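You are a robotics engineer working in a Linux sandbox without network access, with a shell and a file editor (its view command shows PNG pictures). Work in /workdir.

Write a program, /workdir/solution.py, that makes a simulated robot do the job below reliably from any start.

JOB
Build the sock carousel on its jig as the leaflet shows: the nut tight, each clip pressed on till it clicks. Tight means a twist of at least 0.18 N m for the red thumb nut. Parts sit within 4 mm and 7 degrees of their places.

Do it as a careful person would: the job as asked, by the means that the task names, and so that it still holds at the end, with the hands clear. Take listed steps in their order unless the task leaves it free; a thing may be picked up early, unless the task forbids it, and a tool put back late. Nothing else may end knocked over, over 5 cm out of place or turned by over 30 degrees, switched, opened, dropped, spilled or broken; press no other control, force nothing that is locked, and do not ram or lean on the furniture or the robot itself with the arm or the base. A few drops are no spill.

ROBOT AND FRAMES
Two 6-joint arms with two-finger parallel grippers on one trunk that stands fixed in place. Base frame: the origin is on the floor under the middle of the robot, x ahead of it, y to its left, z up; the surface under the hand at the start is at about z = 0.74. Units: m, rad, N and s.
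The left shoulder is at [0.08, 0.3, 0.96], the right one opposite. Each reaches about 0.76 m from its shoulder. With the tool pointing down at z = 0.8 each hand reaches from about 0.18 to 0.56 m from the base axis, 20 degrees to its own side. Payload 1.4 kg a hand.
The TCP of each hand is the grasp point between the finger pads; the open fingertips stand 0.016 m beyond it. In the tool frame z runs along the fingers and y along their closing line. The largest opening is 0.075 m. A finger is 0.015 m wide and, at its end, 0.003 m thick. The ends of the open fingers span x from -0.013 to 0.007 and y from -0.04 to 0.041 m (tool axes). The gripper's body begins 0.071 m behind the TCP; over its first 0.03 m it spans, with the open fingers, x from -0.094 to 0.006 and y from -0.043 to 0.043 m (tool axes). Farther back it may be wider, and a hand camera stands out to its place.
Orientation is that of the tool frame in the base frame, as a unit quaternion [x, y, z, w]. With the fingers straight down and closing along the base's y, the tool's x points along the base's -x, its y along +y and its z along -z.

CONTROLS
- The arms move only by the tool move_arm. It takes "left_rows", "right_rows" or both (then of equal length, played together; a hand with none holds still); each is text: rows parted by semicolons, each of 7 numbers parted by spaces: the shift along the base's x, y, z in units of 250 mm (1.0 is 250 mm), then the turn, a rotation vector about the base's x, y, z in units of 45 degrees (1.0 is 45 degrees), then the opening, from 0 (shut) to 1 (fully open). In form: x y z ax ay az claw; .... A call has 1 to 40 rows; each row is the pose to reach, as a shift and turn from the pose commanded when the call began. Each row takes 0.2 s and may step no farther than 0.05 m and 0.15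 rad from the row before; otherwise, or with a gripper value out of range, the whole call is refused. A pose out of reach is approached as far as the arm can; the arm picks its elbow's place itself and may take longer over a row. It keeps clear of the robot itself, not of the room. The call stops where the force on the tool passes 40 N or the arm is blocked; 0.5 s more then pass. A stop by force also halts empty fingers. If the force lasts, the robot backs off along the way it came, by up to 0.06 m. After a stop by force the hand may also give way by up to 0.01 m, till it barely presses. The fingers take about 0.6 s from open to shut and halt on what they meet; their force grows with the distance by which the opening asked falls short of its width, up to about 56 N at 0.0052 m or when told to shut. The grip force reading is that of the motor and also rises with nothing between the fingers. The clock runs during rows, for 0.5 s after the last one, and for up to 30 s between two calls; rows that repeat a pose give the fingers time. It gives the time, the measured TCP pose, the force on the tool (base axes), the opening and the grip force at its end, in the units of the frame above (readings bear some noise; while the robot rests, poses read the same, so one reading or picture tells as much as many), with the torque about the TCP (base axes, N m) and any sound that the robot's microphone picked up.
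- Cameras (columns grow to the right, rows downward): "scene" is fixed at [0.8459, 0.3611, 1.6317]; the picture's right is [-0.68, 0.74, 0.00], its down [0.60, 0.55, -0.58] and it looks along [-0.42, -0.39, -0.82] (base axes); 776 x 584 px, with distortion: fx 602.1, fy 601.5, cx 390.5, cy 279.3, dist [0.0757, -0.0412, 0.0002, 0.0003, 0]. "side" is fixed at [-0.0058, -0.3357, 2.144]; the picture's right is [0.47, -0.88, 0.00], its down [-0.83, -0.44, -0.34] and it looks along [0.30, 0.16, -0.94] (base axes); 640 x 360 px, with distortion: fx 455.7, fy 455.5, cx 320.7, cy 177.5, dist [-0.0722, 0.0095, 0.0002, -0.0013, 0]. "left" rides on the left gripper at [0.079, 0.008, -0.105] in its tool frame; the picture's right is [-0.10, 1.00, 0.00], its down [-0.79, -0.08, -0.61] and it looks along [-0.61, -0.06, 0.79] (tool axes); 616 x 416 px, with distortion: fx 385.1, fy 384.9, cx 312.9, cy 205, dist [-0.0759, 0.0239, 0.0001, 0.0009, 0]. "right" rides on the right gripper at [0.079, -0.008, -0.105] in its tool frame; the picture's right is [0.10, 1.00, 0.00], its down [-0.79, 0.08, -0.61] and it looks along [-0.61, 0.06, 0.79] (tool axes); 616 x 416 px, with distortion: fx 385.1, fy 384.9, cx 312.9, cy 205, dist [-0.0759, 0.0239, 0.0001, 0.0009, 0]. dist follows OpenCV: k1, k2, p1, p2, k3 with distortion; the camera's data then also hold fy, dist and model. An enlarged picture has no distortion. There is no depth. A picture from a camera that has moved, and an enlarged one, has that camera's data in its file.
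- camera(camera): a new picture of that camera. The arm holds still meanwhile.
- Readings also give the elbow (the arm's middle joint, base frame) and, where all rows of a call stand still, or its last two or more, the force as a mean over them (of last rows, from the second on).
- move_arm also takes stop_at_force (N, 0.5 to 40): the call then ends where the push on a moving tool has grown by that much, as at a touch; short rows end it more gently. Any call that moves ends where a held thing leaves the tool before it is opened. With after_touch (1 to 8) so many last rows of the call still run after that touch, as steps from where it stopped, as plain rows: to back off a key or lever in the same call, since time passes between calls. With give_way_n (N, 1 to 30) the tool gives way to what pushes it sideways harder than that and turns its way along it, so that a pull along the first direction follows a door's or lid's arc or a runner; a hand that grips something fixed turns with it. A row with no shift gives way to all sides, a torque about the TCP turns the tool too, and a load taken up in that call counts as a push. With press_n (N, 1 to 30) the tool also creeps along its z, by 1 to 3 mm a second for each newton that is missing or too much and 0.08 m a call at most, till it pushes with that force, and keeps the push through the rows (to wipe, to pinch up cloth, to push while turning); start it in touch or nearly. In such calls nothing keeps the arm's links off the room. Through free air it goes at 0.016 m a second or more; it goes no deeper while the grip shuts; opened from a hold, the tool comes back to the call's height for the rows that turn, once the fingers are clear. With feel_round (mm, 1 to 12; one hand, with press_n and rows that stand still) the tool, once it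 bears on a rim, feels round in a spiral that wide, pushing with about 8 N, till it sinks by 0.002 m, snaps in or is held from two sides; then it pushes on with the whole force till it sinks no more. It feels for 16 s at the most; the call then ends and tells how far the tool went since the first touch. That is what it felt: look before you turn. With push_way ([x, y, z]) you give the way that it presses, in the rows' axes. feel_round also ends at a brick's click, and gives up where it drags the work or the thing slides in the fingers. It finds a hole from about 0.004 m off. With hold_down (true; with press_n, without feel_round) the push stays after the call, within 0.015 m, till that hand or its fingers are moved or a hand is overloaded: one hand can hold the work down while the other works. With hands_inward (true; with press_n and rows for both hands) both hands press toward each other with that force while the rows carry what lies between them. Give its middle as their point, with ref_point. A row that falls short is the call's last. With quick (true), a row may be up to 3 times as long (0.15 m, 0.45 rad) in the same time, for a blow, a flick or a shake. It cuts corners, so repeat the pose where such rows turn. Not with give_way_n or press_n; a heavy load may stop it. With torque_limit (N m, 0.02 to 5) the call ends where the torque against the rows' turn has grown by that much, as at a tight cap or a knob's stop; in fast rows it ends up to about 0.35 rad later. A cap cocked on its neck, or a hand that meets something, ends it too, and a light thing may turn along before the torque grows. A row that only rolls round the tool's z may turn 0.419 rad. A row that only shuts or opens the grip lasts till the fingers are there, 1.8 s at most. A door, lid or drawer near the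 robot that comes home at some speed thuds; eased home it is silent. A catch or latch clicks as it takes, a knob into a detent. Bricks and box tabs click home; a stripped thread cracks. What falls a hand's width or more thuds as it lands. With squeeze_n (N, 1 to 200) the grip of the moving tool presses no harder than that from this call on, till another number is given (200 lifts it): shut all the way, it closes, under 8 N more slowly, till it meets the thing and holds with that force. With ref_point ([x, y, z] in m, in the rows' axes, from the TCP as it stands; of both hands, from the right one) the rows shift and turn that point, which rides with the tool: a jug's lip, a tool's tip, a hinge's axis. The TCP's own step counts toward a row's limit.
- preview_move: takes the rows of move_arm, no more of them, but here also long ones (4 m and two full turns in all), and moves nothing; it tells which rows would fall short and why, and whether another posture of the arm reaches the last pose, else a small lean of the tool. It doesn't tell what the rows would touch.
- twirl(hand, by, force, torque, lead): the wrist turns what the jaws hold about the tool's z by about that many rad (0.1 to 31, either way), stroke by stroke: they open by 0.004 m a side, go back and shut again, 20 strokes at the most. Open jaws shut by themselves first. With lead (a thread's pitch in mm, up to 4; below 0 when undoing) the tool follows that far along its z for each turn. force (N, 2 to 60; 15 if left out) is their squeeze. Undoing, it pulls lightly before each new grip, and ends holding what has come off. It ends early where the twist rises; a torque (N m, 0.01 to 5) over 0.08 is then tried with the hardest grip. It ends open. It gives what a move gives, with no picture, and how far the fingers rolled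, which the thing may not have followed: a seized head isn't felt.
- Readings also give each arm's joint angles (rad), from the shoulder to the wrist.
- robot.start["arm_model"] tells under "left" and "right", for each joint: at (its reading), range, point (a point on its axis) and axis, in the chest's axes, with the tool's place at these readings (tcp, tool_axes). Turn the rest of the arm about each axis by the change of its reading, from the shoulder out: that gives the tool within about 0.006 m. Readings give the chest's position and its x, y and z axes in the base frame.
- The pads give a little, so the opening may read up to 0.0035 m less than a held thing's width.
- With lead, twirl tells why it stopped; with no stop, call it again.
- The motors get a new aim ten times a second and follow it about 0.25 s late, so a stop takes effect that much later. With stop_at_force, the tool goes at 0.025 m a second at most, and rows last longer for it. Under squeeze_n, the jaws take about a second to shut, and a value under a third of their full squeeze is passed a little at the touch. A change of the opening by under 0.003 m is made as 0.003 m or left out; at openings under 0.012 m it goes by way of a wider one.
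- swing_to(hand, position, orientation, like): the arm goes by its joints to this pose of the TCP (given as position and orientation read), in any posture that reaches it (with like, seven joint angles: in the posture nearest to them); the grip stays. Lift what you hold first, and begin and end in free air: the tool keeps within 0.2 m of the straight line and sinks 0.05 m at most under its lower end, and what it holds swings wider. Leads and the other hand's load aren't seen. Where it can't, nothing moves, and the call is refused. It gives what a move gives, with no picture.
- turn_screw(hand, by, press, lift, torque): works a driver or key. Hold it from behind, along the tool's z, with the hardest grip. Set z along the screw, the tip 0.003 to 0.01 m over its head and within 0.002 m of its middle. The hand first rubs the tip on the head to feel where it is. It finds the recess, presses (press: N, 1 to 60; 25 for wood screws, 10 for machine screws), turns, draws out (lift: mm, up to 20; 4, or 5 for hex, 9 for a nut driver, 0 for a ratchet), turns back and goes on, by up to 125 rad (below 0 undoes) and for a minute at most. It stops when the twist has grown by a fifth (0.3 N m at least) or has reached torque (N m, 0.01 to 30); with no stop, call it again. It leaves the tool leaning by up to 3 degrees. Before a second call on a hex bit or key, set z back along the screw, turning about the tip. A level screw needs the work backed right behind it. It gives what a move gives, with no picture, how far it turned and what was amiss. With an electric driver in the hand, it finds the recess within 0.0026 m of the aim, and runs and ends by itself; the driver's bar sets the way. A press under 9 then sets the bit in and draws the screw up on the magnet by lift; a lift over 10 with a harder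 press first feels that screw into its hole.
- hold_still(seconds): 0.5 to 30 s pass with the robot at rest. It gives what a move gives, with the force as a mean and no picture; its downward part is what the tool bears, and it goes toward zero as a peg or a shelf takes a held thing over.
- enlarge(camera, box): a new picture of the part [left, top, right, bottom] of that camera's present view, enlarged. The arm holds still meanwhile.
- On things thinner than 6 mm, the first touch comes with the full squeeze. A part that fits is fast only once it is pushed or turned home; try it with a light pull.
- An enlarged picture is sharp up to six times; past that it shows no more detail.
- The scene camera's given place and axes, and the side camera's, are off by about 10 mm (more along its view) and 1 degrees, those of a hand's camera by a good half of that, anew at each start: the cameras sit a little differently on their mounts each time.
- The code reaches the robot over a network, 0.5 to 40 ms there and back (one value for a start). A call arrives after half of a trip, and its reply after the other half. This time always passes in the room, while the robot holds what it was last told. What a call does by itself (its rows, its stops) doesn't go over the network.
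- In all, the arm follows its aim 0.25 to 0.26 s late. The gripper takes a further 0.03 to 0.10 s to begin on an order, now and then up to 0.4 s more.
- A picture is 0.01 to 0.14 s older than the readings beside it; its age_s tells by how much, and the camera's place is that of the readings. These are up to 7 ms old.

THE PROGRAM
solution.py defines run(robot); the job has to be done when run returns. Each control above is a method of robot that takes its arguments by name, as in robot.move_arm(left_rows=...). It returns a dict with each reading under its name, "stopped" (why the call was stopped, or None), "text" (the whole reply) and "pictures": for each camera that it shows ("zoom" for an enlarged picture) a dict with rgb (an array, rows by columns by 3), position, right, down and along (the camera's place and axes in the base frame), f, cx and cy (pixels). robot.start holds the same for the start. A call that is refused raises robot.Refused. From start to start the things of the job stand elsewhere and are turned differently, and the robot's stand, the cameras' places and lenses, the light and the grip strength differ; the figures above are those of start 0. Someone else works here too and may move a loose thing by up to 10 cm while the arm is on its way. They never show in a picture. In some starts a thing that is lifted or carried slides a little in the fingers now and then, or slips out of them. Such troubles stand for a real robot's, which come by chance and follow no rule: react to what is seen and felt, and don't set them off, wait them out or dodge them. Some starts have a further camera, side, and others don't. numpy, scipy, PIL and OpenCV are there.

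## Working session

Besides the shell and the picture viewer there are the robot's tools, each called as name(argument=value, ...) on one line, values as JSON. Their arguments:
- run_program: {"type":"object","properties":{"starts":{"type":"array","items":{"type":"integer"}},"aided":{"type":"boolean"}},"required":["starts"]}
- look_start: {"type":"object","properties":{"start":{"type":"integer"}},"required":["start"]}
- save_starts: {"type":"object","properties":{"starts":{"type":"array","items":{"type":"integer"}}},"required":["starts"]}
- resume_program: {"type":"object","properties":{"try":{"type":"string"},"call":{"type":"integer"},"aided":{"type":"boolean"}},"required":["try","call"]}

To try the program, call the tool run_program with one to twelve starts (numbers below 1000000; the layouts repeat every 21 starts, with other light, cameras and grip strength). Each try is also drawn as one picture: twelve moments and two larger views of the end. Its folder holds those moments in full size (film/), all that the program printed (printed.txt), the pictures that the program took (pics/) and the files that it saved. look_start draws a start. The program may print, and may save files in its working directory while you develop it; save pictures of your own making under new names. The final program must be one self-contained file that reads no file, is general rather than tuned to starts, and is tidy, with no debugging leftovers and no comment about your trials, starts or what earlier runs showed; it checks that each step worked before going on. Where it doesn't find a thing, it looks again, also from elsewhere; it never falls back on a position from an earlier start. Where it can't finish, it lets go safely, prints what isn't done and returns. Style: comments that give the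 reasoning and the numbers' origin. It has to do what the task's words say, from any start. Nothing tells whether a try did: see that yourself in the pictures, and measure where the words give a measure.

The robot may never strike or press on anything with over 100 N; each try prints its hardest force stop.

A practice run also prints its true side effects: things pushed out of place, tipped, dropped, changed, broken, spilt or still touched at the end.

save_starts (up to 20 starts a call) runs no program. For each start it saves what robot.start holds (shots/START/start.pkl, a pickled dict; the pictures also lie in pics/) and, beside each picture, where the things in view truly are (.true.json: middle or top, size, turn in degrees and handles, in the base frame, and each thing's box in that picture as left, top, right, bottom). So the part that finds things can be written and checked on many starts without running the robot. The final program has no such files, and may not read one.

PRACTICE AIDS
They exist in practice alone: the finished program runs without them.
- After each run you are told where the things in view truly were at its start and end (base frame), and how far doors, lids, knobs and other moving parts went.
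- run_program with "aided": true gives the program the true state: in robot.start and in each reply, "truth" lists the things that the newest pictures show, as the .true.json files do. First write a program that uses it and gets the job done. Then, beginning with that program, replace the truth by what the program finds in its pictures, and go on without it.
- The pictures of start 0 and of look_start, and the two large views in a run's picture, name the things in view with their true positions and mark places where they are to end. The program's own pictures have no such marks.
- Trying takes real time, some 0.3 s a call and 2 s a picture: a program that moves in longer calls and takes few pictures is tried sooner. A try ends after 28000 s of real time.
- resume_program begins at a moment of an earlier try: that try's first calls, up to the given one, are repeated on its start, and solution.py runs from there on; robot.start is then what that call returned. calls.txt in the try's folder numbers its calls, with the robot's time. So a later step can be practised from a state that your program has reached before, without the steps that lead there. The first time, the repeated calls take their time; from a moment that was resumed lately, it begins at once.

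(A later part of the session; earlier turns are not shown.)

```bash
cd /workdir && wc -l src/*.py && cat src/10_base.py src/20_shape.py
```

```text
    95 src/10_base.py
    71 src/20_shape.py
   227 src/30_view.py
   219 src/40_arm.py
   151 src/45_things.py
    78 src/50_find.py
    81 src/55_room.py
   149 src/60_hand.py
   242 src/70_cell.py
   366 src/75_parts.py
   232 src/80_plan.py
   328 src/85_handle.py
   306 src/90_build.py
  2545 total
import contextlib
import copy
import functools
from types import SimpleNamespace

import cv2
import numpy as np
from scipy.optimize import linear_sum_assignment
from scipy.spatial import ConvexHull
from scipy.spatial.transform import Rotation

MM = 0.001
DEG = np.pi / 180
X, Y, Z = np.eye(3)


# ---------------------------------------------------------------- poses (4 x 4 matrices)

def rot(vector):
    return cv2.Rodrigues(np.asarray(vector, float))[0]


def rotvec(matrix):
    return Rotation.from_matrix(matrix[:3, :3]).as_rotvec()


def pose(position=(0, 0, 0), rotation=None):
    t = np.eye(4)
    t[:3, 3] = position
    if rotation is not None:
        t[:3, :3] = rotation
    return t


def shift(x=0.0, y=0.0, z=0.0):
    return pose((x, y, z))


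def turn(axis, angle):
    return pose(rotation=rot(np.asarray(axis) * angle))


def inv(t):
    return pose(-t[:3, :3].T @ t[:3, 3], t[:3, :3].T)


def apply(t, points):
    return np.asarray(points) @ t[:3, :3].T + t[:3, 3]


def twist(v):
    """The pose made of a shift v[:3] and a rotation vector v[3:]."""
    return pose(v[:3], rot(v[3:]))


def untwist(t):
    return np.r_[t[:3, 3], rotvec(t)]


def nudge(t, v):
    """t shifted by v[:3] and turned about its own origin by v[3:], both in the outer axes."""
    return pose(t[:3, 3] + v[:3], rot(v[3:]) @ t[:3, :3])


def gap(a, b):
    """The nudge that takes pose a to pose b."""
    return np.r_[b[:3, 3] - a[:3, 3], rotvec(b[:3, :3] @ a[:3, :3].T)]


def unit(v):
    return v / max(np.linalg.norm(v), 1e-12)


def norm(v):
    return float(np.linalg.norm(v))


def wrap(angle, period=2 * np.pi):
    return (angle + period / 2) % period - period / 2


def heading(v):
    return np.arctan2(v[1], v[0])


def grid_of(*axes):
    return np.stack(np.meshgrid(*axes, indexing="ij"), -1).reshape(-1, len(axes))


def ramp(value, low, high):
    return np.clip((value - low) / (high - low), 0, 1)


def angle_between(a, b):
    return np.arccos(np.clip(unit(a) @ unit(b), -1, 1))


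# ---------------------------------------------------------------- shapes

class Shape:
    """A rigid thing made of convex pieces, with the edges that a picture of it shows.

    A piece is a cloud of corners. A mark is a closed line drawn on a face (the mouth of a
    hole), given with that face's normal. tint is the mix of a picture's tones in which the
    thing outdoes all that may be behind it."""

    def __init__(self, pieces, marks=(), tint=None):
        self.corners, self.planes, self.tint = [], [], tint
        edges, normals, sharp = [], [], []
        count = 0
        for piece in pieces:
            hull = ConvexHull(piece)
            # Where two pieces share their corners they meet in a seam, which doesn't show.
            shared = [np.isclose(piece[:, None], other).all(axis=2).any(axis=1) for other in pieces if other is not piece]
            self.planes.append(np.unique(hull.equations.round(7), axis=0))
            for i, face in enumerate(hull.simplices):
                for k, j in enumerate(hull.neighbors[i]):
                    bend = hull.equations[i, :3] @ hull.equations[j, :3]
                    ends = np.delete(face, k)
                    if j > i and bend < 0.99999 and not any(s[ends].all() for s in shared):
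                        edges.append(ends + count)
                        normals.append(hull.equations[[i, j], :3])
                        sharp.append(bend < np.cos(35 * DEG))
            self.corners.append(piece)
            count += len(piece)
        self.pieces = list(self.corners)
        for line, normal in marks:
            for i in range(len(line)):
                edges.append([count + i, count + (i + 1) % len(line)])
                normals.append([normal, normal])
                sharp.append(True)
            self.corners.append(line)
            count += len(line)
        self.corners = np.vstack(self.corners)
        self.edges, self.normals, self.sharp = np.array(edges), np.array(normals), np.array(sharp)

    def hides(self, eye, points, margin=0.0):
        """Which points lie behind or within the shape as seen from eye (all in its frame)."""
        hidden = np.zeros(len(points), bool)
        rays = points - eye
        for planes in self.planes:
            out = planes[:, :3] @ eye + planes[:, 3] - margin
            rate = rays @ planes[:, :3].T
            cut = -out / np.where(np.abs(rate) < 1e-12, 1e-12, rate)
            enter = np.where(rate < 0, cut, 0).max(axis=1)
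            leave = np.where(rate >= 0, cut, 1).min(axis=1)
            hidden |= enter < np.minimum(leave, 1)
        return hidden


def circle(radius, z, x=0.0, y=0.0, n=20):
    a = np.arange(n) * 2 * np.pi / n
    return np.c_[x + radius * np.cos(a), y + radius * np.sin(a), np.full(n, z)] * MM


def post(radius, z0, z1, x=0.0, y=0.0, n=20, chamfer=0.0):
    rings = [circle(radius, z0, x, y, n), circle(radius, z1 - chamfer, x, y, n)]
    return np.vstack(rings + ([circle(radius - chamfer, z1, x, y, n)] if chamfer else []))


def prism(outline, z0, z1):
    return np.array([(x, y, z) for z in (z0, z1) for x, y in outline], float) * MM


def block(x0, x1, y0, y1, z0, z1):
    return prism([(x0, y0), (x1, y0), (x1, y1), (x0, y1)], z0, z1)
```

```bash
cd /workdir && cat src/85_handle.py
```

```text
# ---------------------------------------------------------------- taking and putting

def lift(height):
    return np.r_[0, 0, height, 0, 0, 0]


def likeliest(doubt, levels, misses, play):
    """Where to try a hole on its pin next, and at what height it will touch. doubt is the covariance
    of the aim; levels and misses are the heights and places at which it has landed so far."""
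    spots = grid_of(*[np.arange(-6, 6.1, 0.25) * MM] * 2)
    # The height at which it touches settles what the picture left open along its line of sight.
    gain = doubt[:2, 2] / (doubt[2, 2] + (0.6 * MM) ** 2) * bool(levels)
    level = np.percentile(levels, 75) if levels else 0.0
    off = spots - gain * level
    belief = (1 + np.einsum("ij,jk,ik->i", off, np.linalg.inv(doubt[:2, :2] - np.outer(gain, doubt[:2, 2])), off) / 4) ** -3
    for miss in misses:
        belief *= 1 - 0.8 * np.exp(-((spots - miss) ** 2).sum(axis=1) / (2 * play ** 2))
    return spots[cv2.GaussianBlur(belief.reshape(49, 49), (0, 0), 1.25 * play / (0.25 * MM)).argmax()], level


class Handler(Planner):

    def go(self, hand, tool):
        self.travel(hand, hand.joints_for(tool), 12 * MM)

    def pin_down(self, hand, part):
        """Finds a part's place exactly, and which way round it lies, in an enlarged picture.
        Tells whether it is there."""
        kind = part.kind
        view = hand.zoom(apply(part.place, kind.shape.corners), 10 * MM)
        turns = [np.eye(4)]
        if kind is ARM:
            turns.append(turn(Z, np.pi))
        if kind in CLIPS:
            turns.append(turn(Z, np.pi / 2))
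            if not kind.stands(part.place):
                turns += [turn(X if abs(part.place[2, 0]) > 0.7 else Y, np.pi) @ t for t in turns]
        guesses = [part.place @ pose(kind.middle) @ t @ pose(-kind.middle) for t in turns]
        if not kind.stands(part.place) and self.uneven(part.middle):
            guesses = [place for guess in guesses for place in self.propped(view, kind, guess)]
        elif not kind.stands(part.place) and kind in CLIPS:
            guesses = [on_table(*part.middle[:2], heading(guess[:3, 2])) @ kind.nearest_rest(guess) for guess in guesses]
        fits = [self.fit_part(view, kind, guess, self.resting_spread(kind, guess, 2), view.reaches(part.middle, (2, 1.5, 1, 0.7)), [part], True)
                for guess in guesses]
        part.place, score = max(fits, key=lambda fit: fit[1])
        if len(guesses) > len(turns):
            part.place = self.grounded(view, kind, part.place)
        shown, colour = self.colour_share(view, kind, part.place)
        self.trace("pin", view, [(kind.shape, part.place)], np.reshape([f[1] * 100 for f in fits], (len(turns), -1)).max(axis=1).round(), shown, float(colour), part.middle / MM, (part.place[:3, :3] @ kind.length)[2] / DEG)
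        return score > 0.3 or kind is not DISC and score > 0.12 and colour > 0.6

    def inspect(self, view, part):
        """Looks for a part in a hand's newest picture. Tells whether it is there; if not, it is struck off."""
        self.observe(view)
        if part in self.parts and self.pin_down(self.hands[view.camera], part):
            part.sharp = np.inf
        elif part in self.parts:
            self.parts.remove(part)
        return part in self.parts

    def visit(self, part):
        """Finds a part anew, from the best place to see it."""
        part.sharp = np.inf if part.kind.stands(part.place) else 0.0
        return self.inspect(self.close_up(apply(part.place, part.kind.body)), part)

    def take(self, plan):
        """Looks at the part from close by, and takes it as planned. Tells whether it lay as
        expected; if not, the list of parts has been brought up to date."""
        hand, part, grasp = plan.hand, plan.part, plan.grasp
        self.last_seen = part.middle
        hover = backed(plan.place @ grasp.before, HOVER)
        # Where the rim or the shelf will hide the part from the taking hand, it is looked at beforehand.
        ahead = self.outlook(hand, hand.joints_for(hover), plan.opening)
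        hidden = self.in_sight(ahead, apply(part.place, part.kind.body)).mean() < (0.25 if part.kind is ARM else 0.45)
        if hidden and not self.visit(part):
            return False
        hand.opening, self.attempt = plan.opening, (hand, plan.place @ grasp.before)
        self.go(hand, hover)
        if not hidden and not self.inspect(hand.look(), part):
            return False
        # The planned grasp serves as well on a part that is turned about its own axis of symmetry.
        turns = np.arange(0, 360, 3 if part.kind.round else 180 if part.kind in CLIPS else 360) * DEG
        part.place = min((part.place @ turn(Z, a) for a in turns), key=lambda place: norm(gap(plan.place, place)[3:]))
        tool = part.place @ grasp.before
        change, solids = gap(plan.place @ grasp.before, tool), self.obstacles([part])
        floor = apply(part.place, part.kind.shape.corners)[:, 2].min()
        tool[2, 3] += max(floor + 1.5 * MM - lowest_tip(tool, plan.opening), 0)
        if (norm(change[:3]) > 15 * MM or norm(change[3:]) > 10 * DEG
                or self.room_for(hand, [backed(tool, d * HOVER) for d in (0, 0.3)], with_margin(hand.balls()), solids[1:]) < -1 * MM):
            return False
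        hand.settle(backed(tool, 14 * MM), 3 * MM, tries=1)
        miss = hand.settle(tool, 1.5 * MM, 8 * MM, tries=2)
        if abs(grasp.tilt) > 10 * DEG:
            # The upper finger gets past the part only if the lower one stays on the floor as it closes.
            hand.slide(lift(-(plan.opening - grasp.width) / 2 * abs(tool[2, 1]) - 2.5 * MM))
        hand.open(0)
        self.trace("take", None, miss / MM, hand.width, hand.reply[hand.name + "_gripper_force"], hand.force)
        if not max(grasp.width - 5 * MM, 1 * MM) < hand.width < grasp.span + 2.5 * MM:
            hand.open(plan.opening)
            hand.slide(hand.step_to(backed(tool, HOVER)))
            part.sharp, self.fumbles = 0.0, self.fumbles + 1
            raise Trouble("the fingers didn't close on the " + part.kind.name)
        self.fumbles = 0
        # The closing fingers square the part between them; only its place along them is open.
        off = inv(hand.tool) @ part.place @ grasp.before
        hand.held, hand.grip = part, shift(x=off[0, 3], z=off[2, 3]) @ turn(Y, rotvec(off)[1]) @ inv(grasp.tool)
        hand.slide(np.r_[plan.out, 0, 0, 0], 0.015)
        return True

    def fit_held(self, hand, view):
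        """Finds how the part sits in the fingers: it may have slid along them or turned between them."""
        kind, own = hand.held.kind, inv(self.calibration.mount(hand.name))
        schedule = view.reaches(apply(hand.tool, PAD), (2, 1, 0.7))
        blockers = [(hand_shape(view.opening), own, 0.8 * MM), (HUB, inv(view.pose) @ self.jig, 1.5 * MM)]
        across = unit(np.cross(Y, apply(hand.grip, kind.middle) - inv(own)[:3, 3]))
        slides = np.array([np.r_[across * d, Y * a] for d in np.arange(-10, 10.1, 0.5) * MM for a in np.array([-3, 0, 3]) * DEG])
        ray = unit(apply(own @ hand.grip, kind.middle))

        def moved(grip, x):
            return pose(PAD) @ twist(x[:6]) @ pose(-PAD) @ grip

        def fit(grip):
            # Bevels make a part look some hundredths smaller or larger. A seventh unknown, along
            # the line of sight, takes that up, so that it isn't taken for a slide.
            x, _, (score,) = fit_edges([(view, kind.shape, lambda x: pose(ray * x[6]) @ own @ moved(grip, x), blockers)],
                                       [1.5 * MM, 0.7 * MM, 1.5 * MM, 1.5 * DEG, 2 * DEG, 1.5 * DEG, 4 * MM], schedule, 4.0)
            grip = moved(grip, x)
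            return score + (kind is ARM) * self.evidence(view, kind, view.pose @ own @ grip), grip

        score, grip = fit(hand.grip)
        first = score
        # A turn between the pads shows only in the perspective, so it takes a much better fit to believe in one.
        for angle in (0, 9, -9, 18, -18, 27, -27):
            if angle and score > 0.45:
                break
            turned = moved(hand.grip, np.r_[0, 0, 0, Y * angle * DEG])
            other = fit(moved(turned, search_edges([(view, kind.shape, lambda x: own @ moved(turned, x), blockers)], slides, MM)))
            if other[0] - (0.16 if angle else 0.04) > score:
                score, grip = other[0] - 0.15 * bool(angle), other[1]
        self.trace("held", view, [(kind.shape, view.pose @ own @ grip)], round(first, 2), round(score, 2), gap(hand.grip, grip) / ([MM] * 3 + [DEG] * 3), round(hand.width / MM, 1), self.evidence(view, kind, view.pose @ own @ grip))
        hand.grip = grip

    def ridden(self, motion, place):
        """A place on the hub once that has moved. Till the nut is tight, the arms only follow their pins."""
        moved = motion @ place
        return moved if self.tight else pose(moved[:3, 3], place[:3, :3])

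    def follow_hub(self, view, point, radius=35 * MM):
        """The hub has about 2 mm and 4 degrees of play each way in the jig, and every tap moves it. This
        finds it anew, from what lies within a radius of a point in a picture, and moves all that is fitted
        along. Returns its motion, the shift by which everything appears off from this posture, and
        whether enough was seen."""
        eye, centre = inv(view.pose), pose(self.hub[:3, 3])

        def motion(x):
            return centre @ shift(*x[3:5]) @ turn(Z, x[5]) @ inv(centre)

        targets = [(view, part.kind.shape, lambda x, place=part.place: eye @ pose(x[:3]) @ self.ridden(motion(x), place), self.blockers(view, [part]))
                   for part in self.parts if part.fitted and min(solid.distance(point) for solid in part.solids()) < radius]
        if radius and not self.fitted(NUT):
            targets.append((view, HUB, lambda x: eye @ pose(x[:3]) @ motion(x) @ self.hub, self.blockers(view)))
        rim = (view, RIM, lambda x: eye @ pose(x[:3]) @ self.jig, self.blockers(view))
        steps, out = np.arange(-4, 4.1, 0.5) * MM, (point - centre[:3, 3]) * [1, 1, 0]
        if self.tight and norm(out) > 40 * MM:
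            moves = grid_of(steps, np.arange(-10 * DEG, 10 * DEG, 0.5 * MM / norm(out))) @ [np.r_[unit(out), 0, 0, 0], np.eye(6)[5]]
        else:
            moves = grid_of(steps, steps, [0], [0], [0], np.arange(-4, 5, 2) * DEG * (not self.fitted(DISC)))
        # The calibration is good to about 1 mm over the jig, and to 0.5 mm in height.
        x, _, scores = fit_edges(targets + [rim], [1.2 * MM, 1.2 * MM, 0.5 * MM, 0.7 * MM, 0.7 * MM, 4 * DEG],
                                 [max(r, 4) for r in view.reaches(point, (1.5, 1.2))], 4.0, search_edges(targets or [rim], moves, 0.5 * MM))
        counts = np.array([len(Edges(view, shape, place(x), blockers)) for _, shape, place, blockers in targets or [rim]])
        seen = counts @ scores[:len(counts)] > 0.18 * counts.sum() + 5
        self.trace("target", view, [(shape, view.pose @ place(x)) for _, shape, place, _ in targets + [rim]], round(counts @ scores[:len(counts)] / max(counts.sum(), 1), 2), counts.sum(), x / ([MM] * 5 + [DEG]), gap(self.jig, self.hub)[[0, 1, 5]] / [MM, MM, DEG])
        x = x * seen
        self.hub = motion(x) @ self.hub
        for part in self.parts:
            part.place = self.ridden(motion(x), part.place) if part.fitted else part.place
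        return motion(x), x[:3], seen

    def aim(self, plan, entry, height):
        """Brings the held part's hole to a height over its pin, whose top is entry above the part's
        goal. Returns the goal as seen from there, and the covariance of what the picture leaves open."""
        hand = plan.hand
        for _ in range(3):
            hand.settle(shift(z=entry + height + 9 * MM) @ plan.goal @ inv(hand.grip), 3 * MM, 0.01, 1)
            hand.slide(hand.step_to(shift(z=entry + height) @ plan.goal @ inv(hand.grip)), 5 * MM)
            top = plan.goal[:3, 3] + entry * Z
            view = hand.zoom(np.array([top, apply(hand.tool, PAD)]), (35 if self.fitted(DISC) else 25) * MM)
            self.fit_held(hand, view)
            motion, error, seen = self.follow_hub(view, top)
            plan.goal = self.ridden(motion, plan.goal)
            # A part that has turned in the fingers, or a pin that has moved far, is looked at again.
            if norm(apply(motion, top) - top) < 5 * MM and norm(gap(plan.goal, hand.tool @ hand.grip)[3:5]) < 5 * DEG:
                ray = unit(top - view.pose[:3, 3])
                return pose(error) @ plan.goal, ((0.7 if seen else 1.7) * MM) ** 2 * np.eye(3) + (2.5 * MM) ** 2 * np.outer(ray, ray)
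        raise Trouble(f"the {plan.part.kind.name} can't be lined up")

    def tap_on(self, hand, goal, doubt, entry, travel, first=None):
        """Taps the part on the pin till it sinks. Each move ends about 1 mm off at random, and a part
        that is pressed on the pin's top sticks there; so it is lifted between taps, and each tap
        goes where the hole is likeliest after the misses so far. travel is how far it sinks freely;
        first, if given, is a spot beside the hole at which to feel for the pin's height.
        Returns how far the command then lies below the hand, or None if it didn't go on."""
        top, enough = shift(z=entry) @ goal, travel - min(4.5 * MM, 0.45 * travel)
        here, idle = gap(top, hand.tool @ hand.grip), hand.force[2]
        # bound is where the command so far would bring the part in free air.
        bound, upright, depth, levels, misses = here[:3].copy(), -here[3:], 5.5 * MM, [], []
        for _ in range(8):
            spot, level = likeliest(doubt, levels, misses, 0.6 * MM)
            feeling = first is not None and not levels
            over = np.r_[np.r_[first if feeling else spot, level + 5 * MM] - bound, upright]
            step = over + lift(-5 * MM - depth)
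            hand.play([over * [0, 0, 1, 0, 0, 0] if levels else over / 2, over, step, step])
            bound, upright = bound + step[:3], 0 * upright
            landed, push = gap(top, hand.tool @ hand.grip), hand.force[2] - idle
            self.trace("tap", None, (first if feeling else spot) / MM, landed[:2] / MM, landed[2] / MM, push)
            height = landed[2]
            if height < level - 0.8 * MM and not feeling or push < 1.5:
                # Follow it down for as long as it goes.
                while height > level - travel + 1.5 * MM:
                    more = np.clip((height - level + travel) / 2 + 2 * MM, 4 * MM, 6 * MM)
                    hand.slide(lift(-more), rest=1)
                    bound[2] -= more
                    before, height = height, gap(top, hand.tool @ hand.grip)[2]
                    self.trace("more", None, gap(top, hand.tool @ hand.grip)[:2] / MM, height / MM, hand.force[2] - idle)
                    if before - height < 0.4 * more:
                        break
                if height < level - enough and not feeling:
                    return height - bound[2]
            levels.append(height)
            misses.append(landed[:2])
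            bound[:2] += 0.4 * (landed[:2] - bound[:2])
            # The arm gives about 1 mm for each newton, and a tap is to push with about 4 N.
            depth = np.clip(depth + 0.3 * (4 - push) * MM, 4 * MM, 8 * MM)
            if feeling and height < -4.5 * MM:
                break
        hand.slide(lift(max(*levels, 0) + 15 * MM - bound[2]))
        return None

    def seat(self, plan, entry, travel, height=7 * MM, feel=0.0):
        """Puts the held part's hole over its pin. Returns how far the command then lies below the hand."""
        hand = plan.hand
        self.go(hand, shift(z=entry + height + 9 * MM) @ plan.goal @ inv(hand.grip))
        for attempt in range(4):
            goal, doubt = self.aim(plan, entry, height + 4 * MM * (attempt % 3))
            lag = self.tap_on(hand, goal, doubt, entry, travel, (rot(Z * 2.1 * attempt) @ X * feel)[:2] if feel else None)
            if lag is not None:
                return lag
        raise Trouble(f"the {plan.part.kind.name} doesn't go on")

    def touch_down(self, hand, goal, lag):
        """Lowers the held part on its goal till the hand stays behind its command by lag or more. Returns by how much."""
        bound = height = gap(goal, hand.tool @ hand.grip)[2]
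        while height - bound < lag and bound > -15 * MM:
            more = max(height, 0) + 1 * MM + lag - (height - bound)
            hand.slide(lift(-more), 4 * MM, rest=1)
            bound, height = bound - more, gap(goal, hand.tool @ hand.grip)[2]
        return height - bound

    def set_down(self, plan):
        """Puts the held part down on a level top, with a light touch."""
        hand = plan.hand
        for _ in range(2):
            self.go(hand, shift(z=20 * MM) @ plan.goal @ inv(hand.grip))
            self.fit_held(hand, hand.zoom(apply(hand.tool @ hand.grip, plan.part.kind.shape.corners), 8 * MM))
            if norm(gap(plan.goal, hand.tool @ hand.grip)[3:]) < 6 * DEG:
                break
        hand.settle(shift(z=5 * MM) @ plan.goal @ inv(hand.grip), 2 * MM, 0.01, 2)
        lag = self.touch_down(hand, plan.goal, 2.5 * MM)
        self.trace("set", None, gap(plan.goal, hand.tool @ hand.grip) / ([MM] * 3 + [DEG] * 3), lag / MM, hand.force)
        self.let_go(plan, lag)

    def let_go(self, plan, lag):
        """Opens the fingers and draws back. lag is how far the command lies below the hand."""
        hand, part = plan.hand, plan.part
        if lag > 4 * MM:
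            hand.slide(lift(lag - 3 * MM), 0.015)
        part.place, part.sharp, hand.held = plan.goal, np.inf, None
        self.last_laid, self.last_seen = part, part.middle
        hand.open(plan.release)
        hand.slide(hand.step_to(backed(hand.tool, HOVER)), 0.015)

    def lay_aside(self, hand):
        """Puts the held part down wherever the present grip allows."""
        part, solids = hand.held, self.obstacles()
        grasp = SimpleNamespace(kind=part.kind, tool=inv(hand.grip), lean=0.0)
        stops = np.vstack([self.table_stops(part, rest) for rest in part.kind.rests]
                          + ([self.rim_stops(part), self.table_stops(part, np.eye(4))] if part.kind in CLIPS else []))
        costs = self.put_effort(hand, stops, [grasp])[:, 0]
        for k in np.argsort(costs)[:np.isfinite(costs).sum()][:200]:
            tool = stops[k] @ grasp.tool
            release, _ = self.opening_for(hand, tool, hand.width, solids)
            if release and self.room_for(hand, [tool, shift(z=20 * MM) @ tool], with_margin(hand_balls(hand.name, hand.width)), solids) > 0:
                return self.set_down(SimpleNamespace(hand=hand, part=part, goal=stops[k], release=release))
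        raise Trouble("there is no place for the " + part.kind.name)

    def lower_here(self, hand):
        """The last way to be rid of a part: straight down till it touches something."""
        lowest = apply(hand.tool @ hand.grip, hand.held.kind.shape.corners)[:, 2].min()
        with contextlib.suppress(Trouble):
            hand.slide(lift(TABLE - 5 * MM - lowest), 0.02, stop_at_force=6)

    def track_down(self, hand):
        """Finds a part that has left the fingers: straight under them, or else near by."""
        part, hand.held = hand.held, None
        place = part.kind.levelled(hand.tool @ hand.grip)
        corners = apply(place, part.kind.shape.corners)
        part.place = shift(z=self.support(corners).max() - corners[:, 2].min()) @ place
        self.last_seen, known = part.middle, sum(other.kind is part.kind for other in self.parts)
        hand.open(max(hand.width, 20 * MM) + 10 * MM)
        with contextlib.suppress(Trouble):
            hand.slide(hand.step_to(backed(hand.tool, HOVER)))
        if not self.visit(part):
            self.search(part.kind, 0.25, known)

    def recover(self):
        """Empties the hands after a step has gone wrong."""
        for hand in self.hands.values():
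            for _ in range(2):
                if hand.held is not None and hand.width > 1 * MM:
                    with contextlib.suppress(Trouble):
                        self.lay_aside(hand)
            if hand.held is not None and hand.width > 1 * MM:
                self.lower_here(hand)
            if hand.held is not None:
                self.track_down(hand)
```

```bash
cd /workdir && cat src/90_build.py
```

```text
# ---------------------------------------------------------------- building the carousel

def cheapest(plans, good=1.0):
    """The first of the plans that is good enough, or else the cheapest; None if there is none."""
    best = None
    for plan in filter(None, plans):
        best = plan if best is None or plan.cost < best.cost else best
        if best.cost < good:
            break
    return best


class Builder(Handler):

    def vacant(self, kind, places):
        return [place for place in places if all(norm(part.place[:3, 3] - place[:3, 3]) > 8 * MM for part in self.fitted(kind))]

    def landmarks(self):
        return [(HUB, self.jig), (RIM, self.jig)] + [(part.kind.shape, part.place) for part in self.parts if part.fitted]

    def plan_aside(self, part, goals):
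        """A plan to lay a part on the open table, from where it can be taken to one of the goals."""
        return cheapest((self.plan_via(part, self.table_stops(part), goals, rough) for rough in (False, True)), 2.0)

    def plan_for(self, part, goals):
        return self.plan(part, part.place, goals) or self.plan_aside(part, goals)

    def make_room(self, kind):
        """A plan to move a loose neighbour away from a part that can't be got at."""
        pairs = [(min(solid.distance(other.middle) for solid in part.solids()), other)
                 for part in self.loose(kind) for other in self.parts if other is not part and not other.fitted]
        near = [other for distance, other in sorted(pairs, key=lambda pair: pair[0]) if distance < 50 * MM]
        return cheapest((self.plan_aside(other, self.table_stops(other)[::5]) for other in near), np.inf)

    def fetch(self, kind, choose):
        """Takes a part in hand by the plan that choose() makes, laying it down on the way where
        the plan says so. Returns the plan that ends at its goal."""
        for _ in range(8):
            self.find(kind)
            plan = choose() or self.make_room(kind)
            if plan is None:
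                # What is known of them may be wrong.
                for part in self.loose(kind):
                    if part in self.parts:
                        self.visit(part)
                raise Trouble(f"no {kind.name} can be reached")
            self.trace("plan", None, plan.part.kind.name, plan.final, plan.cost, plan.hand.name, np.array([plan.grasp.lean, plan.grasp.swivel, plan.grasp.tilt]) / DEG, plan.grasp.tool[:3, 3] / MM, plan.opening, plan.part.middle / MM, plan.goal[:3, 3] / MM)
            if self.take(plan):
                self.attempt = plan.hand, plan.goal @ plan.grasp.tool
                if plan.final:
                    return plan
                self.set_down(plan)
        raise Trouble(f"a {kind.name} couldn't be fetched")

    def finish(self, plan, lag):
        self.let_go(plan, lag)
        plan.part.fitted = True

    def look_down(self, points):
        """A picture from above that shows the points on the jig, with its place made good on the rim."""
        view = self.close_up(points, apply(self.jig, np.vstack([circle(r, 15, n=10) for r in (60, 130)])))
        view.pose = pose(-self.local_error(view, self.jig[:3, 3], [(RIM, self.jig)])[0]) @ view.pose
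        return view

    def views_of(self, parts):
        """Each of the fitted parts with a picture that shows it; one picture may serve for several."""
        view = None
        for part in parts:
            points = apply(part.place, part.kind.shape.corners)
            if view is None or not self.in_sight(view, points).all():
                view = self.look_down(points)
            yield part, view

    # ------------------------------------------------------------ the arms and the disc

    def slots(self):
        return [self.jig @ turn(Z, k * SLOT_TURN) @ shift(PIN_RADIUS * MM) for k in range(5)]

    def choose_arm(self):
        """The wrist can't turn every arm to every slot, so all are matched before one is taken."""
        slots = self.vacant(ARM, self.slots())
        plans = [[self.plan(arm, arm.place, [slot]) for slot in slots] for arm in self.loose(ARM)]
        costs = np.array([[plan.cost if plan else 9.0 for plan in row] for row in plans])
        # One that has come to lie on the jig is in the way of the rest.
        costs -= 10 * np.array([[self.on_jig(arm.middle)] for arm in self.loose(ARM)])
        i, j = min(zip(*linear_sum_assignment(costs)), key=lambda pair: costs[pair])
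        return plans[i][j] or cheapest((self.plan_for(arm, slots) for arm in self.loose(ARM)), np.inf)

    def check_arms(self, arms):
        """Measures where arms sit. One that isn't on its pin, in its slot, counts as loose again."""
        for arm, view in self.views_of(arms):
            slot = min(self.slots(), key=lambda slot: norm(slot[:3, 3] - arm.place[:3, 3]))
            place, score = self.fit_part(view, ARM, slot, [3 * MM, 3 * MM, 0.1 * MM, 0.05 * DEG, 0.05 * DEG, 4 * DEG],
                                         view.reaches(arm.middle, (2.5, 2, 1.5)), [arm], True)
            off, (_, colour) = gap(slot, place), self.colour_share(view, ARM, place)
            self.trace("arm", view, [(ARM.shape, place)], score, float(colour), untwist(inv(slot) @ place)[[0, 1, 5]] / [MM, MM, DEG])
            # The hub has about 2 mm of play in the jig, and the hole 0.7 mm on its pin.
            if norm(off[:3]) < 4.5 * MM and abs(off[5]) < 6 * DEG and colour > 0.5:
                arm.place = place
            elif not self.fitted(DISC):
                arm.place, arm.fitted, arm.sharp = place, False, 0.0
                self.observe(view)

    def fit_arm(self):
        plan = self.fetch(ARM, self.choose_arm)
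        self.finish(plan, self.seat(plan, PIN_TOP * MM, PIN_TOP * MM, self.landmarks()))
        self.check_arms(self.fitted(ARM) if len(self.fitted(ARM)) == ARM.count else [plan.part])
        if not plan.part.fitted:
            raise Trouble("an arm doesn't sit right")

    def on_stud(self, height):
        return [self.jig @ turn(Z, a * DEG) @ shift(z=height * MM) for a in range(0, 360, 15)]

    def fit_disc(self):
        plan = self.fetch(DISC, lambda: self.plan_for(self.loose(DISC)[0], self.on_stud(HEAD_TOP)))
        entry = (STUD_TOP - HEAD_TOP) * MM
        self.finish(plan, self.seat(plan, entry, entry, self.landmarks()))

    # ------------------------------------------------------------ the nut

    def roll_range(self, hand, nut, grasp):
        """How far the wrist can turn the nut from a pose, clockwise and back, with room to spare."""
        ends = []
        for way in (-1, 1):
            angles = way * np.arange(0, 240, 4) * DEG
            free = self.effort(hand, np.array([nut @ turn(Z, a) @ grasp for a in angles])) < 1.6
            ends.append(angles[max(np.argmin(np.r_[free, False]) - 1, 0)])
        return ends

    def roll(self, hand, nut, grasp, start, end, sink=0.0, **options):
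        """Turns the hand about the nut's axis between two angles, going down by sink."""
        shares = np.linspace(0, 1, int(abs(end - start) / 0.13) + 2)
        return hand.trace_path([nut @ shift(z=-s * sink) @ turn(Z, start + s * (end - start)) @ grasp for s in shares], **options)

    def start_nut(self, plan, stroke):
        """Sets the nut on the stud and gives it a first stroke. Its thread catches at the first
        touch, after which a pull would lift the hub; so a picture tells whether it is on.
        Returns its pose at the stroke's beginning."""
        hand, disc = plan.hand, [(DISC.shape, part.place) for part in self.fitted(DISC)]
        for _ in range(4):
            self.go(hand, shift(z=16 * MM) @ plan.goal @ inv(hand.grip))
            goal, _ = self.aim(plan, 0.0, disc, 7 * MM)
            if angle_between(hand.grip[:3, 2], -Z) > 7 * DEG:
                raise Trouble("the nut sits askew in the fingers")
            hand.settle(shift(z=7 * MM) @ goal @ inv(hand.grip), 0.8 * MM, 0.01, 3)
            hand.slide(lift(-14 * MM), 5 * MM, rest=1)
            goal[2, 3] = (hand.tool @ hand.grip)[2, 3]
            self.roll(hand, goal, inv(hand.grip), 0, -stroke, 1 * MM, torque_limit=0.2)
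            view = hand.zoom(np.array([goal[:3, 3], apply(hand.tool, PAD)]), 25 * MM)
            self.fit_held(hand, view)
            # Its mouth is now about 1.5 mm under the stud's top, which settles the depth in the picture.
            stud = plan.goal[:3, 3] + self.local_error(view, plan.goal[:3, 3], disc)[0] - 1.5 * MM * Z
            mouth = view.on_level(view.project((hand.tool @ hand.grip)[:3, 3]), stud[2])
            self.trace("start", None, (mouth - stud) / MM, gap(plan.goal, goal)[:3] / MM, gap(goal, hand.tool @ hand.grip) / ([MM] * 3 + [DEG] * 3), hand.force)
            if norm(mouth - stud) < 2.5 * MM and not hand.reply["stopped"]:
                return goal
            hand.slide(lift(20 * MM), 5 * MM)
        raise Trouble("the nut doesn't go on")

    def tighten(self, hand, nut, grasp, stroke):
        """Turns the nut down, stroke by stroke. Tells whether it is tight.

        The thread takes about six and a half turns, over 7 mm. The torque reading holds the
        wrist's friction, which the free strokes show; beyond that the nut gets 0.27 N m, half
        as much again as is asked."""
        turned, angle, idle = stroke, -stroke, [hand.torque[2]]
        while turned < 10 * 2 * np.pi:
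            here = shift(z=-7 * MM * min(turned / (13 * np.pi), 1)) @ nut
            hand.open(42 * MM)
            self.roll(hand, here, grasp, angle, 0)
            hand.settle(here @ grasp, 1 * MM, 0.01, 2)
            hand.open(0)
            if not 22 * MM < hand.width < 30 * MM:
                return False
            # The hand bears down a little, so as not to lift the hub.
            stopped = self.roll(hand, here, grasp, 0, -stroke, 2.5 * MM, torque_limit=0.2)["stopped"]
            angle = gap(here @ turn(Z, -stroke / 2) @ grasp, hand.tool)[5] - stroke / 2
            self.trace("stroke", None, round(turned / 2 / np.pi, 1), round(angle / DEG), gap(here @ turn(Z, angle) @ grasp, hand.tool) / ([MM] * 3 + [DEG] * 3), hand.force, hand.torque * 100, round(hand.width / MM, 1))
            idle += [] if stopped else [hand.torque[2]]
            firm = 0
            while stopped and angle > -stroke and hand.width > 22 * MM:
                # The twist grows by about 0.03 N m with each of these steps.
                hand.slide(np.r_[0, 0, -0.2 * MM, 0, 0, -3.5 * DEG], rest=2)
                angle -= 3.5 * DEG
                firm += hand.torque[2] - np.median(idle) > 0.27
                self.trace("twist", None, round(angle / DEG), hand.torque * 100, round(hand.width / MM, 1), hand.heard)
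                if firm == 2:
                    return True
            turned -= angle
        return False

    def fit_nut(self):
        plan = self.fetch(NUT, lambda: self.plan_for(self.loose(NUT)[0], self.on_stud(STUD_TOP)))
        # The strokes hold the nut in the middle of the pads, and begin at one end of the wrist's range.
        hand, grasp = plan.hand, plan.grasp.tool @ shift(x=2.5 * MM)
        end, start = self.roll_range(hand, plan.goal, grasp)
        plan.goal, stroke = plan.goal @ turn(Z, start), min(start - end, 200 * DEG)
        nut = self.start_nut(plan, stroke)
        hand.held, plan.part.place = None, plan.goal
        tight = self.tighten(hand, nut, grasp, stroke)
        plan.goal = shift(z=(HEAD_TOP + 12 - STUD_TOP) * MM) @ plan.goal
        self.finish(plan, 0.0)
        if not tight:
            self.parts.remove(plan.part)
            raise Trouble("the nut doesn't take hold")
        self.check_arms(self.fitted(ARM))

    # ------------------------------------------------------------ the clips

    def pegs(self, kind):
        """The places of the clips of one kind, on the arms as these sit."""
        along = INNER_PEG if kind is YELLOW else OUTER_PEG
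        return [arm.place @ shift(along * MM, 0, ARM_TOP * MM) for arm in self.fitted(ARM)]

    def plan_clip(self, clip, goals):
        """A lying clip is first stood up on the jig's rim, so that it can be pressed on from above.
        One that lies too awkwardly for that is first moved on the table."""
        if clip.kind.stands(clip.place):
            return self.plan(clip, clip.place, goals) or self.plan_via(clip, self.rim_stops(clip), goals)
        plan = self.plan_via(clip, self.rim_stops(clip), goals)
        return plan if plan and plan.cost < 2 else cheapest([plan, self.plan_aside(clip, self.rim_stops(clip))], 0)

    def choose_clip(self, kind):
        """Clips near the jig go first, since each one that is fitted leaves less room there."""
        goals = [peg @ turn(Z, a) for peg in self.vacant(kind, self.pegs(kind)) for a in (0, np.pi)]
        clips = sorted(self.loose(kind), key=lambda clip: (not kind.stands(clip.place), clip is not self.last_laid, norm(clip.middle - self.jig[:3, 3])))
        return cheapest((self.plan_clip(clip, goals) for clip in clips), 4.0)

    def press(self, hand):
        """Pushes the held clip down, eases off again, and tells whether it has clicked. That takes
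        about 15 N; from about 30 N on the clip would slide in the fingers."""
        start, idle, total = hand.tool @ hand.grip, hand.force[2], np.zeros(6)
        while "snap" not in hand.heard and hand.force[2] - idle < 25 and total[2] > -70 * MM:
            # The soft arm leans and drifts under the push; that is made up for step by step.
            step = gap(hand.tool @ hand.grip, start) * [0.6, 0.6, 0, 0.6, 0.6, 0.6] + lift(-6 * MM)
            hand.slide(step, rest=1)
            total += step
            self.trace("push", None, gap(start, hand.tool @ hand.grip) / ([MM] * 3 + [DEG] * 3), hand.force, round(hand.width / MM, 1), hand.heard)
        sunk = gap(start, hand.tool @ hand.grip)[2]
        if total.any():
            hand.slide(lift(sunk) - total, 0.015)
        return "snap" in hand.heard

    def fit_clip(self, kind):
        plan = self.fetch(kind, lambda: self.choose_clip(kind))
        hand, entry = plan.hand, (PEG_TOP - ARM_TOP) * MM
        hand.heard = ""
        # The peg shows under the socket from 18 mm up. The clip slides on freely by about 6.3 mm.
        lag = self.seat(plan, entry, 6.3 * MM, self.landmarks()[1:], 18 * MM, 0.55 * kind.high[0])
        if not self.press(hand):
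            hand.slide(lift(lag + 25 * MM), 0.01)
            raise Trouble(f"a {kind.name} doesn't click")
        self.finish(plan, lag)
        self.check_clip(plan.part, hand.zoom(apply(plan.goal, kind.shape.corners), 10 * MM))

    def check_clip(self, clip, view):
        fits = [self.fit_part(view, clip.kind, clip.place @ turn(Z, a), [3 * MM] * 3 + [2 * DEG, 2 * DEG, 6 * DEG],
                              view.reaches(clip.middle, (2, 1.5, 1, 0.7)), [clip], True) for a in (0, np.pi / 2)]
        self.trace("after", view, [(clip.kind.shape, fits[0][0])], np.array([f[1] for f in fits]) * 100, untwist(inv(clip.place) @ fits[0][0]) / ([MM] * 3 + [DEG] * 3), self.colour_share(view, clip.kind, fits[0][0]))

    # ------------------------------------------------------------ the whole job

    def undone(self):
        return [kind for kind in KINDS if len(self.fitted(kind)) < kind.count]

    def build(self):
        """Takes the leaflet's steps in their order, and gives up after ten failures in a row."""
        steps = {ARM: self.fit_arm, DISC: self.fit_disc, NUT: self.fit_nut,
                 YELLOW: lambda: self.fit_clip(YELLOW), BLUE: lambda: self.fit_clip(BLUE)}
        troubles = 0
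        while self.undone():
            self.trace("step", None, self.undone()[0].name)
            try:
                self.attempt = None
                self.recover()
                if not self.surveyed:
                    self.survey()
                steps[self.undone()[0]]()
                troubles = 0
            except (Trouble, self.robot.Refused) as trouble:
                self.trace("TROUBLE", None, str(trouble))
                self.shunned += [self.attempt] if self.attempt else []
                troubles += 1
                if troubles == 10:
                    raise

    def leave(self):
        """Lets go of whatever is held, and takes the hands clear."""
        for action in [self.recover] + [functools.partial(self.travel, hand, self.PARKED) for hand in self.hands.values()]:
            with contextlib.suppress(Trouble, self.robot.Refused):
                action()


def run(robot):
    builder = Builder(robot)
    try:
        builder.build()
    except (Trouble, Lacking, robot.Refused) as reason:
        print("Stopped:", reason)
    builder.leave()
    for kind in builder.undone():
        print(f"Not done: {kind.count - len(builder.fitted(kind))} x {kind.name}")
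    if not builder.undone():
        print("The carousel is built.")
```

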